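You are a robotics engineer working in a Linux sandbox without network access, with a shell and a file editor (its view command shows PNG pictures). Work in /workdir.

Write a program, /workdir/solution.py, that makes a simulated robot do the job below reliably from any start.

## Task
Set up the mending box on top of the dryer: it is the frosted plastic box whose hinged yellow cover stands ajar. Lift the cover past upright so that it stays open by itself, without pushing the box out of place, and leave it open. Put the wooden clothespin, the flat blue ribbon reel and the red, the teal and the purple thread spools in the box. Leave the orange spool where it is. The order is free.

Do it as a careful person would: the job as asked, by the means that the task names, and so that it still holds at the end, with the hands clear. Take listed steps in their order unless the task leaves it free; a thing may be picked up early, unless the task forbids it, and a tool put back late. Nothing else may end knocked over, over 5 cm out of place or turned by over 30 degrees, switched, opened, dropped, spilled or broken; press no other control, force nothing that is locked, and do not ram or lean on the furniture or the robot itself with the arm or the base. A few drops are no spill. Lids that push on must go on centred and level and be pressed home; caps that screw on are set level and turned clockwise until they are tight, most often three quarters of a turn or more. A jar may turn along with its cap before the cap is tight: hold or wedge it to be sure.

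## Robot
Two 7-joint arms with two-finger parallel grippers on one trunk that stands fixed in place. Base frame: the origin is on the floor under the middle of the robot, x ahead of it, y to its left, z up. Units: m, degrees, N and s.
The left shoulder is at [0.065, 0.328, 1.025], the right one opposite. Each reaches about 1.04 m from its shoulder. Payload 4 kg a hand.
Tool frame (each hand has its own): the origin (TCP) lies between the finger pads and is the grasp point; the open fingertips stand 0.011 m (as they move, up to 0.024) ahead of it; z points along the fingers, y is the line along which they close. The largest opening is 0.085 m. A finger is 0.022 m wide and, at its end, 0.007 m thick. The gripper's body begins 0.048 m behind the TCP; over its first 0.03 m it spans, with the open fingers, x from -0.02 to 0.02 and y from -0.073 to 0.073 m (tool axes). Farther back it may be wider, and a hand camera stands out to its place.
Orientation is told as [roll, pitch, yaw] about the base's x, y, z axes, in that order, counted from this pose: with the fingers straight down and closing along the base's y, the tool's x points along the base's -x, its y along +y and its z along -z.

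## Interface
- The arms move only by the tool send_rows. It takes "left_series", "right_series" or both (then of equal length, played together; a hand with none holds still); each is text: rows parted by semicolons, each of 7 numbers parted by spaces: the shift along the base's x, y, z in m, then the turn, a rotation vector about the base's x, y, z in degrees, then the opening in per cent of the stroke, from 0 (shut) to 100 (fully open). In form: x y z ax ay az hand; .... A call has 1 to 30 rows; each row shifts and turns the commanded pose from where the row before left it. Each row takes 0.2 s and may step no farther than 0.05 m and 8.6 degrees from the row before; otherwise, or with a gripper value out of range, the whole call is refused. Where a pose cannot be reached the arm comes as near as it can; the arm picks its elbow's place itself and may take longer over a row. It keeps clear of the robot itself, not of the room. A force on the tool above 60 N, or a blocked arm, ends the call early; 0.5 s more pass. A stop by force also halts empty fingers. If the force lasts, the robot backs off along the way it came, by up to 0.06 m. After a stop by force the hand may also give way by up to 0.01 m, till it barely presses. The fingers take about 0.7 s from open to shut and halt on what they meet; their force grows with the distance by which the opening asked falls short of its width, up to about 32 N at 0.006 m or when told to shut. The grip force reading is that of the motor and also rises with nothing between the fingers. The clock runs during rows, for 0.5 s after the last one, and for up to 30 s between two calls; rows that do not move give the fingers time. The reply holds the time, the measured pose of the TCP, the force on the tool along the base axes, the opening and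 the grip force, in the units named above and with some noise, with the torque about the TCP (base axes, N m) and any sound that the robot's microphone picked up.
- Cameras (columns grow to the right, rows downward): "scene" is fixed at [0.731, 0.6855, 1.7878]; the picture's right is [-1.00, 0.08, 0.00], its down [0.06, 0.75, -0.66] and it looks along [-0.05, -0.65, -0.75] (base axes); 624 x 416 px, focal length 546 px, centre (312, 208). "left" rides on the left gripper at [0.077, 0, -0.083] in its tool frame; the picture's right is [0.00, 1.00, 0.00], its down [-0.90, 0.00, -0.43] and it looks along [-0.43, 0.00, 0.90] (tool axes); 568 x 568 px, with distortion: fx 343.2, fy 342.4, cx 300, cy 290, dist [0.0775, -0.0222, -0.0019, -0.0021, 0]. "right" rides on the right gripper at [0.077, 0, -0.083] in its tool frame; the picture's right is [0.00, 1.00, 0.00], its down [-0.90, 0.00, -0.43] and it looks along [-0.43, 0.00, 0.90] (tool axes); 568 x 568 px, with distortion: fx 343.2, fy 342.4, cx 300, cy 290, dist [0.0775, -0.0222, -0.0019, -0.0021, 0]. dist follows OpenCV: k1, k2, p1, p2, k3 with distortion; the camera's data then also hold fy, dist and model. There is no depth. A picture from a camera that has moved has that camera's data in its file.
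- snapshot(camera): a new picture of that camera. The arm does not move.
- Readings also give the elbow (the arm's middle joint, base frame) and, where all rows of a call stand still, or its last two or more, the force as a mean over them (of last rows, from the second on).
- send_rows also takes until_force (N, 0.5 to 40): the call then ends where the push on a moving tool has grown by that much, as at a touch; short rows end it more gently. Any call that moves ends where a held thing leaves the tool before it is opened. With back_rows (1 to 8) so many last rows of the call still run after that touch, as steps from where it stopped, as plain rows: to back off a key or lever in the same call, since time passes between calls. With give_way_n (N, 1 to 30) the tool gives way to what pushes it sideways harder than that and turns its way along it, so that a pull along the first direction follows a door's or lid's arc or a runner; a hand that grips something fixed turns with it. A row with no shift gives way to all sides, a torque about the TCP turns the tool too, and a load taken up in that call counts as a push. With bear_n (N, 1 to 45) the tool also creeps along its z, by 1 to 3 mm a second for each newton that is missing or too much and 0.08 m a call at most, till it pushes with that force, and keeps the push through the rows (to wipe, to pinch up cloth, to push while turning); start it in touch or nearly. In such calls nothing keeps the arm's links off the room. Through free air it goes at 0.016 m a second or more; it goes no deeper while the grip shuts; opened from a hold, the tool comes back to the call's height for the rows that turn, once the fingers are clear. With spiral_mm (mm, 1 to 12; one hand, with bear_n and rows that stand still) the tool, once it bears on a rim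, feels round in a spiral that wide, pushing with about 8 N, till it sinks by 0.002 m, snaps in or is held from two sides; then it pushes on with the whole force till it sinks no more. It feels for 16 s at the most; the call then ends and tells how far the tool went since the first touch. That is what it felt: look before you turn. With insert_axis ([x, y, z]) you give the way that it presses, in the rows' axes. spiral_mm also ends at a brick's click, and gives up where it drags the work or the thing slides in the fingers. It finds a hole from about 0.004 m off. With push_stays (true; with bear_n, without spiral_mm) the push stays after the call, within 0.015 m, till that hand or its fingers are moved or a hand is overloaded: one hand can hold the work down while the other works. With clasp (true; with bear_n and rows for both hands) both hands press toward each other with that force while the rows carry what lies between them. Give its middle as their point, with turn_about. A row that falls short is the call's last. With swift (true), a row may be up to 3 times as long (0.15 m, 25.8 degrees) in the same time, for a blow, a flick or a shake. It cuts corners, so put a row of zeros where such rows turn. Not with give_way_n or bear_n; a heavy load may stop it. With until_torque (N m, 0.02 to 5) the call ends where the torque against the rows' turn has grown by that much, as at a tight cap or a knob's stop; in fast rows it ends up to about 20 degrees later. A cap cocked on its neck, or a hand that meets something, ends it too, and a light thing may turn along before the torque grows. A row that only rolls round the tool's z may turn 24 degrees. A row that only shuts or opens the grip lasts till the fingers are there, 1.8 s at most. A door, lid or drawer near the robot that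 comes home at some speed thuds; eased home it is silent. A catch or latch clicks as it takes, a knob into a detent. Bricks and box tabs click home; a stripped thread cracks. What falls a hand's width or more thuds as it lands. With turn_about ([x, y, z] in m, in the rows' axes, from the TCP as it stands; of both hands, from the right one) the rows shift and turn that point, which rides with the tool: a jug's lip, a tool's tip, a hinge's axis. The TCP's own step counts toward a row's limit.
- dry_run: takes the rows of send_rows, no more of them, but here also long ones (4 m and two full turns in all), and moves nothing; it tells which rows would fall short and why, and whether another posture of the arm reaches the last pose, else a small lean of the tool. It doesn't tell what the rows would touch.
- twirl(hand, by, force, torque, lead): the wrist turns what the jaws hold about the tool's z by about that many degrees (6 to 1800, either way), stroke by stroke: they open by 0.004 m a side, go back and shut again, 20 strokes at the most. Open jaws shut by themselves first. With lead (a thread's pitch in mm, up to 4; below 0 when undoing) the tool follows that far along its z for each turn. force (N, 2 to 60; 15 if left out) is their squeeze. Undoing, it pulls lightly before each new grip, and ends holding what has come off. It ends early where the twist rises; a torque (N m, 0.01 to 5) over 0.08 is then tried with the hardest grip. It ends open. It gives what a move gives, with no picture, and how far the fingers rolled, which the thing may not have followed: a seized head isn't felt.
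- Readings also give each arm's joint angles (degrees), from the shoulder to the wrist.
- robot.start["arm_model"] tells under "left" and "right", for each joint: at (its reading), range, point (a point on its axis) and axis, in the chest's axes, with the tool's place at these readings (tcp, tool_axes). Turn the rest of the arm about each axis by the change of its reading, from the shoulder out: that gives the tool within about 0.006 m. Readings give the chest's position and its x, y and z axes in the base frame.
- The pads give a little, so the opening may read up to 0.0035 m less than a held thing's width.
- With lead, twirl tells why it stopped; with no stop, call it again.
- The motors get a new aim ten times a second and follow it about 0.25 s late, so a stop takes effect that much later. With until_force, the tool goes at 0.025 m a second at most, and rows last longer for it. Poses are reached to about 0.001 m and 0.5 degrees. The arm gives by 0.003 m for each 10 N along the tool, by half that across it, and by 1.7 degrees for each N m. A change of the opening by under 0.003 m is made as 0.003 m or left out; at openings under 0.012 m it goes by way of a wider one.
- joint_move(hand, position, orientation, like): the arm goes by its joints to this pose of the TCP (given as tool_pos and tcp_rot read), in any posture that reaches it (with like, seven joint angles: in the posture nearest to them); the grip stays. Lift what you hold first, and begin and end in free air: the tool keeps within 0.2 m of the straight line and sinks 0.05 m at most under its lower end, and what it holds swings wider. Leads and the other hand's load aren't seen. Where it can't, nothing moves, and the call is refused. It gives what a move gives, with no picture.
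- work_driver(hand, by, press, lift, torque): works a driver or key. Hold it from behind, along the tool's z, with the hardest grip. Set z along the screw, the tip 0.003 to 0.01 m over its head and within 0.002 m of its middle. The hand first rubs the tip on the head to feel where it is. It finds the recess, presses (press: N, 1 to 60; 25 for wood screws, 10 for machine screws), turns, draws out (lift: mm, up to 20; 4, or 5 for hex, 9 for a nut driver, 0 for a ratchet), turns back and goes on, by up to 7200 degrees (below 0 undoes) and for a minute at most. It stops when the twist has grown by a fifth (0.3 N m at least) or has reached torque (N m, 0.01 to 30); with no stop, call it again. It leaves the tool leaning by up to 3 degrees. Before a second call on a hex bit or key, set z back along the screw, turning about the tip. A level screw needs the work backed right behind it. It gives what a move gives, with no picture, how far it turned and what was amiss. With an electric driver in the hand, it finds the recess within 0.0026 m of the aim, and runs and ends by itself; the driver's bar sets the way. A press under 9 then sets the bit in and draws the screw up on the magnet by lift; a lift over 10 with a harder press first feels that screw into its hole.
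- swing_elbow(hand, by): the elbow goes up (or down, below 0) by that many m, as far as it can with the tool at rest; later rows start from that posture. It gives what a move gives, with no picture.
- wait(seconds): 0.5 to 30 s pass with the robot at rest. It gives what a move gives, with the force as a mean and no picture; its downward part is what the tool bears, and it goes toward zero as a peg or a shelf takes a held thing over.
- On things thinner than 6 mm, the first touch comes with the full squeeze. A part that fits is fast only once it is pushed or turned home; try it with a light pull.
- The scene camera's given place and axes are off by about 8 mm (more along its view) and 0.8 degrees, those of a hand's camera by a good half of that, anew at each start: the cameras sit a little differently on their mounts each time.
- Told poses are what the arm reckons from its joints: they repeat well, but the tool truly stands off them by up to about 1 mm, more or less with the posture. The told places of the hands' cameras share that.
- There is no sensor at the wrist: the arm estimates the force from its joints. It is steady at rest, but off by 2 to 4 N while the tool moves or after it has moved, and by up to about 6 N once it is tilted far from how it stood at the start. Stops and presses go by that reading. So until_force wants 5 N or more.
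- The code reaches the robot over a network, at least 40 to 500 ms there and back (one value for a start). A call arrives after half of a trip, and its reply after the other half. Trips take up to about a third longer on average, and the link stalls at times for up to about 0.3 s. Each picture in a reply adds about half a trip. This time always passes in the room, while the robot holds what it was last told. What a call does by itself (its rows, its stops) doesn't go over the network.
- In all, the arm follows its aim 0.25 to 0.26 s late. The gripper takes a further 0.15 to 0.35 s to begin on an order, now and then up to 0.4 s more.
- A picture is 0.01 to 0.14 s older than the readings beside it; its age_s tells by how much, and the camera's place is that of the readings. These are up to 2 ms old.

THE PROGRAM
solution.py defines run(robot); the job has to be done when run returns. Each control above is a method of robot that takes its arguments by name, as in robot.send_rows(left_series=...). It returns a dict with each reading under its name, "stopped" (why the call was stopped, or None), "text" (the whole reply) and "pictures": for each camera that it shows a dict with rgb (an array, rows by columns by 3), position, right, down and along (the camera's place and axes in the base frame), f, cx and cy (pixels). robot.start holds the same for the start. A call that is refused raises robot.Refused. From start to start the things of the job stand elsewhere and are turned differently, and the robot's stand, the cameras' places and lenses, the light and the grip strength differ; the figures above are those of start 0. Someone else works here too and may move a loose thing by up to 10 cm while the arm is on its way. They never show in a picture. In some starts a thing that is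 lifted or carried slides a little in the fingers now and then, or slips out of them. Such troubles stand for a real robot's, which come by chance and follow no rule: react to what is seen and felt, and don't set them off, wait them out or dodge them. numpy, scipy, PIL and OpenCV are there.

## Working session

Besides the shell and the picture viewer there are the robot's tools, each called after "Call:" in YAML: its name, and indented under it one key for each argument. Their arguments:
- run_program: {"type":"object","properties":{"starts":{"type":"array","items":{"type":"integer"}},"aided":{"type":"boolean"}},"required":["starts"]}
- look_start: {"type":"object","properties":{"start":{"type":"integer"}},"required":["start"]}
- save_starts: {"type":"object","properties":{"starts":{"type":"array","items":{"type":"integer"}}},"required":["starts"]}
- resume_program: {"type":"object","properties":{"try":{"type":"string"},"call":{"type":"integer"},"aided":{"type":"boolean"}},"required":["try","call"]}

Start 0 reads:
time_s: 0.0
left_tool_pos: [0.3733, 0.3356, 1.1291]
left_tcp_rot: [0.1, 0.0, -0.1]
left_wrist_force: [0.0, 0.0, 0.0]
left_moment: [0.0, 0.0, 0.0]
left_opening: 0.0851
left_grip_force: 0.0
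left_joint angles: [113.2, -37.9, 63.1, 92.8, 34.5, 103.8, 133.5]
left_elbow: [0.1681, 0.56, 1.3601]
right_tool_pos: [0.3735, -0.3355, 1.1296]
right_tcp_rot: [0.1, 0.1, -0.1]
right_wrist_force: [0.0, 0.0, 0.0]
right_moment: [0.0, 0.0, 0.0]
right_opening: 0.0851
right_grip_force: 0.0
right_joint angles: [104.2, -27.7, 70.2, 92.7, 26.0, 96.6, 146.7]
right_elbow: [0.116, -0.5122, 1.4001]
chest position: [0.0, -0.0, 1.0249]
chest axes: [[1.0, 0.0, 0.0], [0.0, 1.0, 0.0], [0.0, 0.0, 1.0]]
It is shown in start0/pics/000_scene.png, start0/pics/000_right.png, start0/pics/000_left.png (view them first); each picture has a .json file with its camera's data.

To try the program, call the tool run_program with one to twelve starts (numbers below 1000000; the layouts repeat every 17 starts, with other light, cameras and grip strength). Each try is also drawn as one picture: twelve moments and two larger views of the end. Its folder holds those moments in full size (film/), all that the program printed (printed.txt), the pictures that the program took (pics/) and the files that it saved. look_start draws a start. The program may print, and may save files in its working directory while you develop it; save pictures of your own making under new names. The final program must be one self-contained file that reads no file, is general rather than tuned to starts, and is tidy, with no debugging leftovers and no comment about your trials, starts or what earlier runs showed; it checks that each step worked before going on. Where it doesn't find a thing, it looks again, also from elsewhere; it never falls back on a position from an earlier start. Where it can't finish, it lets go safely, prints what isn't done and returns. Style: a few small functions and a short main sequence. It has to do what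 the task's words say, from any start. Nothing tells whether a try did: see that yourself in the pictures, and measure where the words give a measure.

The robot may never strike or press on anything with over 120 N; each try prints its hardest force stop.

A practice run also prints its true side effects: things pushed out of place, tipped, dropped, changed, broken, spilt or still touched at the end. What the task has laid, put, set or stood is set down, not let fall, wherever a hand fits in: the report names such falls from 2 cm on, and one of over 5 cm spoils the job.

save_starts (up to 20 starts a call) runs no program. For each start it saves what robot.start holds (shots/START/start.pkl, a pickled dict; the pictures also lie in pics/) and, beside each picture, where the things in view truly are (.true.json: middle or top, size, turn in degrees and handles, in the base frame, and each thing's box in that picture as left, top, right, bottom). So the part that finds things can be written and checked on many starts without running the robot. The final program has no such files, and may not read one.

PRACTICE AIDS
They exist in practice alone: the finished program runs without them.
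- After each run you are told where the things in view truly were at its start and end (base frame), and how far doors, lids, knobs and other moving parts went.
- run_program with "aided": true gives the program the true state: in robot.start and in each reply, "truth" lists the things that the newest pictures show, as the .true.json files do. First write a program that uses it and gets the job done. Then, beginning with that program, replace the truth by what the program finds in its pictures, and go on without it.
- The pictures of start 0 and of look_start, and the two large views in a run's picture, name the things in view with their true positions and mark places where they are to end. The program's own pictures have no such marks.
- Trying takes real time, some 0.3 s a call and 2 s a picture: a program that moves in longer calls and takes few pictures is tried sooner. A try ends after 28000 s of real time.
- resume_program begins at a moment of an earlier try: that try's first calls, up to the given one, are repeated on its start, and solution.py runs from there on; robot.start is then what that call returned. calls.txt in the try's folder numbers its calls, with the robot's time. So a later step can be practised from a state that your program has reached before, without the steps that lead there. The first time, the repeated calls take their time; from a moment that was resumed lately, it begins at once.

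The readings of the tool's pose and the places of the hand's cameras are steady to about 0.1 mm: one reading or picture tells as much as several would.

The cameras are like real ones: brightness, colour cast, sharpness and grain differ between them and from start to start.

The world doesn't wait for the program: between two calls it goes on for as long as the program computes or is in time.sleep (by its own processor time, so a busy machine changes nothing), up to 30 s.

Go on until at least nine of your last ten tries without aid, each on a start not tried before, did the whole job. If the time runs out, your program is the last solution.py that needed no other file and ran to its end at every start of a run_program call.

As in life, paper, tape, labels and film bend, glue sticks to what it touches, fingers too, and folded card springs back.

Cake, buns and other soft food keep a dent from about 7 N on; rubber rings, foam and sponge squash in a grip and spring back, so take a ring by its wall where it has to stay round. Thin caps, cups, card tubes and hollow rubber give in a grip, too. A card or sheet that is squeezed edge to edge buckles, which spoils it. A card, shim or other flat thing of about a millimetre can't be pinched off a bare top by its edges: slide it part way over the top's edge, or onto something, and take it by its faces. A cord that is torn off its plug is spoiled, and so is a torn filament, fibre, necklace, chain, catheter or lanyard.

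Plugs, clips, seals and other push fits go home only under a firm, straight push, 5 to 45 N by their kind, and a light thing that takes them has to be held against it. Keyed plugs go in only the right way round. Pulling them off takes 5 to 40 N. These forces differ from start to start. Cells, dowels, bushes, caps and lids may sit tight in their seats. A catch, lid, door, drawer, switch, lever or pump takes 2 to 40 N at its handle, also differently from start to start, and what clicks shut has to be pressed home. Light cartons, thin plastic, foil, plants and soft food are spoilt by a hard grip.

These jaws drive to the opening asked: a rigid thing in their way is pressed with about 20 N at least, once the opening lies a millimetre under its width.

```bash
cd /workdir && ls -laR . | head -50 && cat start0/pics/*.json
```

```text
.:
total 16
drwxr-xr-x  4 agent agent 4096 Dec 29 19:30 .
drwxr-xr-x 22 root  root  4096 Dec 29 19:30 ..
drwxr-xr-x  2 agent agent 4096 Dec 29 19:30 pics
drwxr-xr-x  3 agent agent 4096 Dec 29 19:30 start0

./pics:
total 8
drwxr-xr-x 2 agent agent 4096 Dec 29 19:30 .
drwxr-xr-x 4 agent agent 4096 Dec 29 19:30 ..

./start0:
total 12
drwxr-xr-x 3 agent agent 4096 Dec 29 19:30 .
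drwxr-xr-x 4 agent agent 4096 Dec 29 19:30 ..
drwxr-xr-x 2 agent agent 4096 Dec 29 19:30 pics

./start0/pics:
total 1188
drwxr-xr-x 2 agent agent   4096 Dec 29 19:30 .
drwxr-xr-x 3 agent agent   4096 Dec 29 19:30 ..
-rw-r--r-- 1 agent agent    271 Jan  1  1970 000_left.json
-rw-r--r-- 1 agent agent 356664 Jan  1  1970 000_left.png
-rw-r--r-- 1 agent agent    273 Jan  1  1970 000_right.json
-rw-r--r-- 1 agent agent 434026 Jan  1  1970 000_right.png
-rw-r--r-- 1 agent agent    195 Jan  1  1970 000_scene.json
-rw-r--r-- 1 agent agent 400515 Jan  1  1970 000_scene.png
{"position": [0.2962, 0.336, 1.2119], "right": [0.003, 1.0, 0.0026], "down": [0.902, -0.0039, 0.4318], "along": [0.4318, 0.0011, -0.902], "f": 343.2, "cx": 300.0, "cy": 290.0, "fy": 342.4, "dist": [0.0775, -0.0222, -0.0019, -0.0021, 0], "model": "radial", "age_s": 0.104}{"position": [0.2964, -0.335, 1.2129], "right": [0.003, 1.0, 0.0032], "down": [0.9028, -0.004, 0.4302], "along": [0.4302, 0.0016, -0.9028], "f": 343.2, "cx": 300.0, "cy": 290.0, "fy": 342.4, "dist": [0.0775, -0.0222, -0.0019, -0.0021, 0], "model": "radial", "age_s": 0.093}{"position": [0.731, 0.6855, 1.7878], "right": [-0.997, 0.078, 0.0], "down": [0.0588, 0.7519, -0.6566], "along": [-0.0512, -0.6546, -0.7542], "f": 546.3, "cx": 312.0, "cy": 208.0, "age_s": 0.089}
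```

View /workdir/start0/pics/000_scene.png

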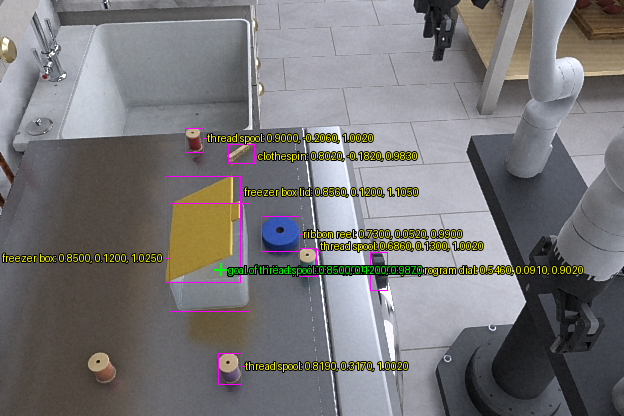

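View /workdir/start0/pics/000_right.png

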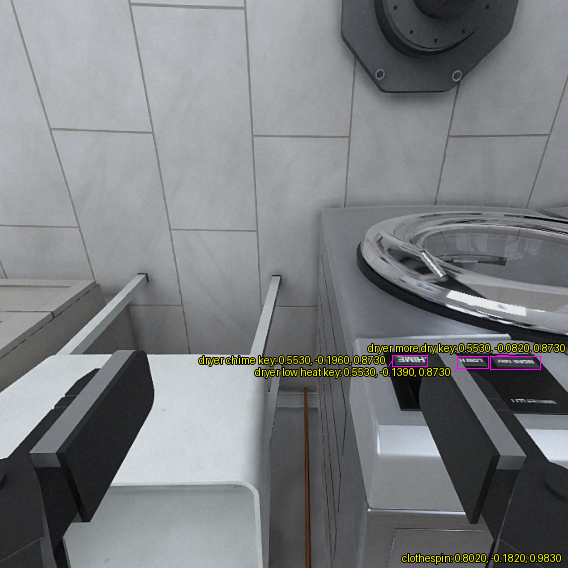

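View /workdir/start0/pics/000_left.png

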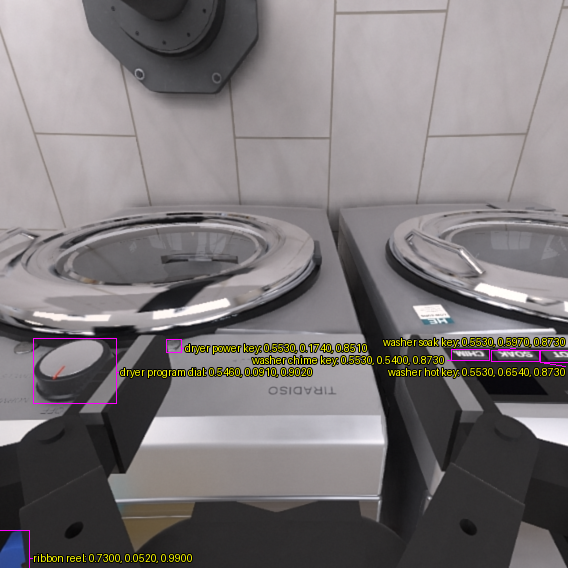

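Call:
save_starts:
  starts: [0,1,2,3,4,5,6,7,8,9,10,11,12,13,14,15,16]

```text
shots/0: start.pkl, pics/000_scene.true.json, pics/000_right.true.json, pics/000_left.true.json
shots/1: start.pkl, pics/000_scene.true.json, pics/000_right.true.json, pics/000_left.true.json
shots/2: start.pkl, pics/000_scene.true.json, pics/000_right.true.json, pics/000_left.true.json
shots/3: start.pkl, pics/000_scene.true.json, pics/000_right.true.json, pics/000_left.true.json
shots/4: start.pkl, pics/000_scene.true.json, pics/000_right.true.json, pics/000_left.true.json
shots/5: start.pkl, pics/000_scene.true.json, pics/000_right.true.json, pics/000_left.true.json
shots/6: start.pkl, pics/000_scene.true.json, pics/000_right.true.json, pics/000_left.true.json
shots/7: start.pkl, pics/000_scene.true.json, pics/000_right.true.json, pics/000_left.true.json
shots/8: start.pkl, pics/000_scene.true.json, pics/000_right.true.json, pics/000_left.true.json
shots/9: start.pkl, pics/000_scene.true.json, pics/000_right.true.json, pics/000_left.true.json
shots/10: start.pkl, pics/000_scene.true.json, pics/000_right.true.json, pics/000_left.true.json
shots/11: start.pkl, pics/000_scene.true.json, pics/000_right.true.json, pics/000_left.true.json
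shots/12: start.pkl, pics/000_scene.true.json, pics/000_right.true.json, pics/000_left.true.json
shots/13: start.pkl, pics/000_scene.true.json, pics/000_right.true.json, pics/000_left.true.json
shots/14: start.pkl, pics/000_scene.true.json, pics/000_right.true.json, pics/000_left.true.json
shots/15: start.pkl, pics/000_scene.true.json, pics/000_right.true.json, pics/000_left.true.json
shots/16: start.pkl, pics/000_scene.true.json, pics/000_right.true.json, pics/000_left.true.json
```

```bash
cd /workdir && nproc && free -g && python3 -c "import numpy, scipy, cv2, PIL, sys; print(sys.version, numpy.__version__, scipy.__version__, cv2.__version__, PIL.__version__)"; pip list 2>/dev/null | head -50
```

```text
2
               total        used        free      shared  buff/cache   available
Mem:               3           0           3           0           0           3
Swap:              0           0           0
3.13.15 (main, Aug  5 2026, 12:25:43) [GCC 15.3.0] 2.3.5 1.16.1 4.12.0 12.3.0
```

```bash
cd /workdir && ls -R shots/0 && cat shots/0/pics/000_scene.true.json && python3 -c "
import pickle
d=pickle.load(open('shots/0/start.pkl','rb'))
for k,v in d.items():
    if k=='pictures':
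        for c,p in v.items(): print(c,{a:(b if a!='rgb' else b.shape) for a,b in p.items()})
    else: print(k,':',v)
"
```

```text
shots/0:
pics
start.pkl

shots/0/pics:
000_left.json
000_left.png
000_left.true.json
000_right.json
000_right.png
000_right.true.json
000_scene.json
000_scene.png
000_scene.true.json
{"time_s": 0.0, "things": [{"name": "freezer box lid", "centre": [0.856, 0.12, 1.105], "handles": [[0.796, 0.12, 1.138]], "moves": "turns", "axis": [0.0, 1.0, 0.0], "pivot": [0.912, 0.12, 1.074], "now": 28.8, "shut_open": [0.0, 125.0], "box": [165, 176, 240, 282]}, {"name": "clothespin", "centre": [0.802, -0.182, 0.983], "size": [0.009, 0.072, 0.006], "yaw": 136.0, "tilt": 0, "foot_top_z": [0.98, 0.986], "box": [228, 144, 254, 163]}, {"name": "freezer box", "centre": [0.85, 0.12, 1.025], "size": [0.16, 0.12, 0.09], "yaw": -90.0, "tilt": 0, "foot_top_z": [0.98, 1.07], "box": [169, 203, 249, 311]}, {"name": "ribbon reel", "centre": [0.73, 0.052, 0.99], "size": [0.07, 0.061, 0.02], "yaw": 158.0, "tilt": 0, "foot_top_z": [0.98, 1.0], "box": [261, 216, 299, 251]}, {"name": "thread spool", "centre": [0.819, 0.317, 1.002], "size": [0.03, 0.03, 0.044], "yaw": 148.0, "tilt": 0, "foot_top_z": [0.98, 1.024], "box": [218, 353, 241, 384]}, {"name": "thread spool", "centre": [0.9, -0.206, 1.002], "size": [0.03, 0.03, 0.044], "yaw": -45.0, "tilt": 0, "foot_top_z": [0.98, 1.024], "box": [185, 128, 203, 152]}, {"name": "thread spool", "centre": [0.686, 0.13, 1.002], "size": [0.03, 0.03, 0.044], "yaw": -52.0, "tilt": 0, "foot_top_z": [0.98, 1.024], "box": [299, 248, 316, 276]}, {"name": "dryer chime key", "centre": [0.553, -0.196, 0.873], "handles": [[0.551, -0.196, 0.874]], "moves": "slides", "axis": [1.0, 0.0, -0.09], "now": -0.0, "shut_open": [0.0, 0.002]}, {"name": "dryer power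 key", "centre": [0.553, 0.174, 0.851], "handles": [[0.551, 0.174, 0.851]], "moves": "slides", "axis": [1.0, 0.0, -0.09], "now": -0.0, "shut_open": [0.0, 0.002]}, {"name": "dryer low heat key", "centre": [0.553, -0.139, 0.873], "handles": [[0.551, -0.139, 0.874]], "moves": "slides", "axis": [1.0, 0.0, -0.09], "now": -0.0, "shut_open": [0.0, 0.002]}, {"name": "washer chime key", "centre": [0.553, 0.54, 0.873], "handles": [[0.551, 0.54, 0.874]], "moves": "slides", "axis": [1.0, 0.0, -0.09], "now": -0.0, "shut_open": [0.0, 0.002]}, {"name": "dryer program dial", "centre": [0.546, 0.091, 0.902], "handles": [[0.542, 0.091, 0.902]], "moves": "turns", "axis": [1.0, 0.0, -0.09], "pivot": [0.559, 0.091, 0.901], "now": 0.0, "shut_open": [0.0, 315.0], "box": [370, 252, 387, 290]}, {"name": "dryer more dry key", "centre": [0.553, -0.082, 0.873], "handles": [[0.551, -0.082, 0.874]], "moves": "slides", "axis": [1.0, 0.0, -0.09], "now": -0.0, "shut_open": [0.0, 0.002]}, {"name": "washer soak key", "centre": [0.553, 0.597, 0.873], "handles": [[0.551, 0.597, 0.874]], "moves": "slides", "axis": [1.0, 0.0, -0.09], "now": -0.0, "shut_open": [0.0, 0.002]}, {"name": "washer hot key", "centre": [0.553, 0.654, 0.873], "handles": [[0.551, 0.654, 0.874]], "moves": "slides", "axis": [1.0, 0.0, -0.09], "now": -0.0, "shut_open": [0.0, 0.002]}]}stopped : None
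text : time_s: 0.0
left_tool_pos: [0.3733, 0.3356, 1.1291]
left_tcp_rot: [0.1, 0.0, -0.1]
left_wrist_force: [0.0, 0.0, 0.0]
left_moment: [0.0, 0.0, 0.0]
left_opening: 0.0851
left_grip_force: 0.0
left_joint angles: [113.2, -37.9, 63.1, 92.8, 34.5, 103.8, 133.5]
left_elbow: [0.1681, 0.56, 1.3601]
right_tool_pos: [0.3735, -0.3355, 1.1296]
right_tcp_rot: [0.1, 0.1, -0.1]
right_wrist_force: [0.0, 0.0, 0.0]
right_moment: [0.0, 0.0, 0.0]
right_opening: 0.0851
right_grip_force: 0.0
right_joint angles: [104.2, -27.7, 70.2, 92.7, 26.0, 96.6, 146.7]
right_elbow: [0.116, -0.5122, 1.4001]
chest position: [0.0, -0.0, 1.0249]
chest axes: [[1.0, 0.0, 0.0], [0.0, 1.0, 0.0], [0.0, 0.0, 1.0]]
time_s : 0.0
left_tool_pos : [0.3733, 0.3356, 1.1291]
left_tcp_rot : [0.1, 0.0, -0.1]
left_wrist_force : [0.0, 0.0, 0.0]
left_moment : [0.0, 0.0, 0.0]
left_opening : 0.0851
left_grip_force : 0.0
left_joint angles : [113.2, -37.9, 63.1, 92.8, 34.5, 103.8, 133.5]
left_elbow : [0.1681, 0.56, 1.3601]
right_tool_pos : [0.3735, -0.3355, 1.1296]
right_tcp_rot : [0.1, 0.1, -0.1]
right_wrist_force : [0.0, 0.0, 0.0]
right_moment : [0.0, 0.0, 0.0]
right_opening : 0.0851
right_grip_force : 0.0
right_joint angles : [104.2, -27.7, 70.2, 92.7, 26.0, 96.6, 146.7]
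right_elbow : [0.116, -0.5122, 1.4001]
chest position : [0.0, -0.0, 1.0249]
chest axes : [[1.0, 0.0, 0.0], [0.0, 1.0, 0.0], [0.0, 0.0, 1.0]]
scene {'position': array([0.731 , 0.6855, 1.7878]), 'right': array([-0.997,  0.078,  0.   ]), 'down': array([ 0.0588,  0.7519, -0.6566]), 'along': array([-0.0512, -0.6546, -0.7542]), 'f': 546.3, 'cx': 312.0, 'cy': 208.0, 'age_s': 0.089, 'rgb': (416, 624, 3)}
right {'position': array([ 0.2964, -0.335 ,  1.2129]), 'right': array([0.003 , 1.    , 0.0032]), 'down': array([ 0.9028, -0.004 ,  0.4302]), 'along': array([ 0.4302,  0.0016, -0.9028]), 'f': 343.2, 'cx': 300.0, 'cy': 290.0, 'fy': 342.4, 'dist': array([ 0.0775, -0.0222, -0.0019, -0.0021,  0.    ]), 'model': 'radial', 'age_s': 0.093, 'rgb': (568, 568, 3)}
left {'position': array([0.2962, 0.336 , 1.2119]), 'right': array([0.003 , 1.    , 0.0026]), 'down': array([ 0.902 , -0.0039,  0.4318]), 'along': array([ 0.4318,  0.0011, -0.902 ]), 'f': 343.2, 'cx': 300.0, 'cy': 290.0, 'fy': 342.4, 'dist': array([ 0.0775, -0.0222, -0.0019, -0.0021,  0.    ]), 'model': 'radial', 'age_s': 0.104, 'rgb': (568, 568, 3)}
arm_model : {'left': {'at': [113.2, -37.94, 63.12, 92.85, 34.48, 103.84, 133.46], 'range': [[-175.0, 175.0], [-126.0, 126.0], [-175.0, 175.0], [2.0, 145.0], [-175.0, 175.0], [-117.0, 117.0], [-175.0, 175.0]], 'point': [[0.06, 0.33, -0.1284], [0.0649, 0.3279, 0.0], [0.1218, 0.4443, 0.1659], [0.1683, 0.5602, 0.3353], [0.3028, 0.41, 0.3885], [0.3733, 0.335, 0.4138], [0.3733, 0.3352, 0.2463]], 'axis': [[0.0, 0.0, -1.0], [0.9191, -0.394, 0.0], [0.2423, 0.5652, 0.7886], [0.6927, 0.4684, -0.5485], [0.6665, -0.7063, 0.2385], [0.7271, 0.6866, 0.0017], [0.0007, 0.0017, -1.0]], 'slides': [False, False, False, False, False, False, False], 'tcp': [0.3734, 0.3354, 0.1043], 'tool_axes': [[-1.0, 0.0017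, -0.0007], [0.0017, 1.0, 0.0017], [0.0007, 0.0017, -1.0]]}, 'right': {'at': [104.24, -27.7, 70.17, 92.74, 25.96, 96.59, 146.69], 'range': [[-175.0, 175.0], [-126.0, 126.0], [-175.0, 175.0], [2.0, 145.0], [-175.0, 175.0], [-117.0, 117.0], [-175.0, 175.0]], 'point': [[0.06, -0.33, -0.1284], [0.0652, -0.3287, 0.0], [0.0954, -0.4219, 0.1863], [0.1161, -0.5121, 0.3753], [0.286, -0.3941, 0.4021], [0.374, -0.3364, 0.4143], [0.3737, -0.3359, 0.2469]], 'axis': [[0.0, 0.0, 1.0], [-0.9693, -0.246, 0.0], [-0.1143, 0.4505, -0.8854], [-0.5338, 0.7238, 0.4372], [-0.8314, -0.5436, -0.1152], [-0.5475, 0.8368, 0.0026], [0.0011, -0.0024, 1.0]], 'slides': [False, False, False, False, False, False, False], 'tcp': [0.3735, -0.3355, 0.1048], 'tool_axes': [[-1.0, 0.002, 0.0011], [0.002, 1.0, 0.0024], [-0.0011, 0.0024, -1.0]]}}
```

```bash
cd /workdir && mkdir -p dev && python3 -c "
import pickle, numpy as np
from PIL import Image, ImageDraw
ims=[]
for s in range(17):
    d=pickle.load(open(f'shots/{s}/start.pkl','rb'))
    im=Image.fromarray(d['pictures']['scene']['rgb']); ImageDraw.Draw(im).text((5,5),str(s),fill=(255,0,0)); ims.append(im)
for k in range(3):
    W=Image.new('RGB',(624*2,416*3))
    for i,im in enumerate(ims[k*6:k*6+6]): W.paste(im,((i%2)*624,(i//2)*416))
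    W.save(f'dev/m{k}.png')
"
```

```text
(no output)
```

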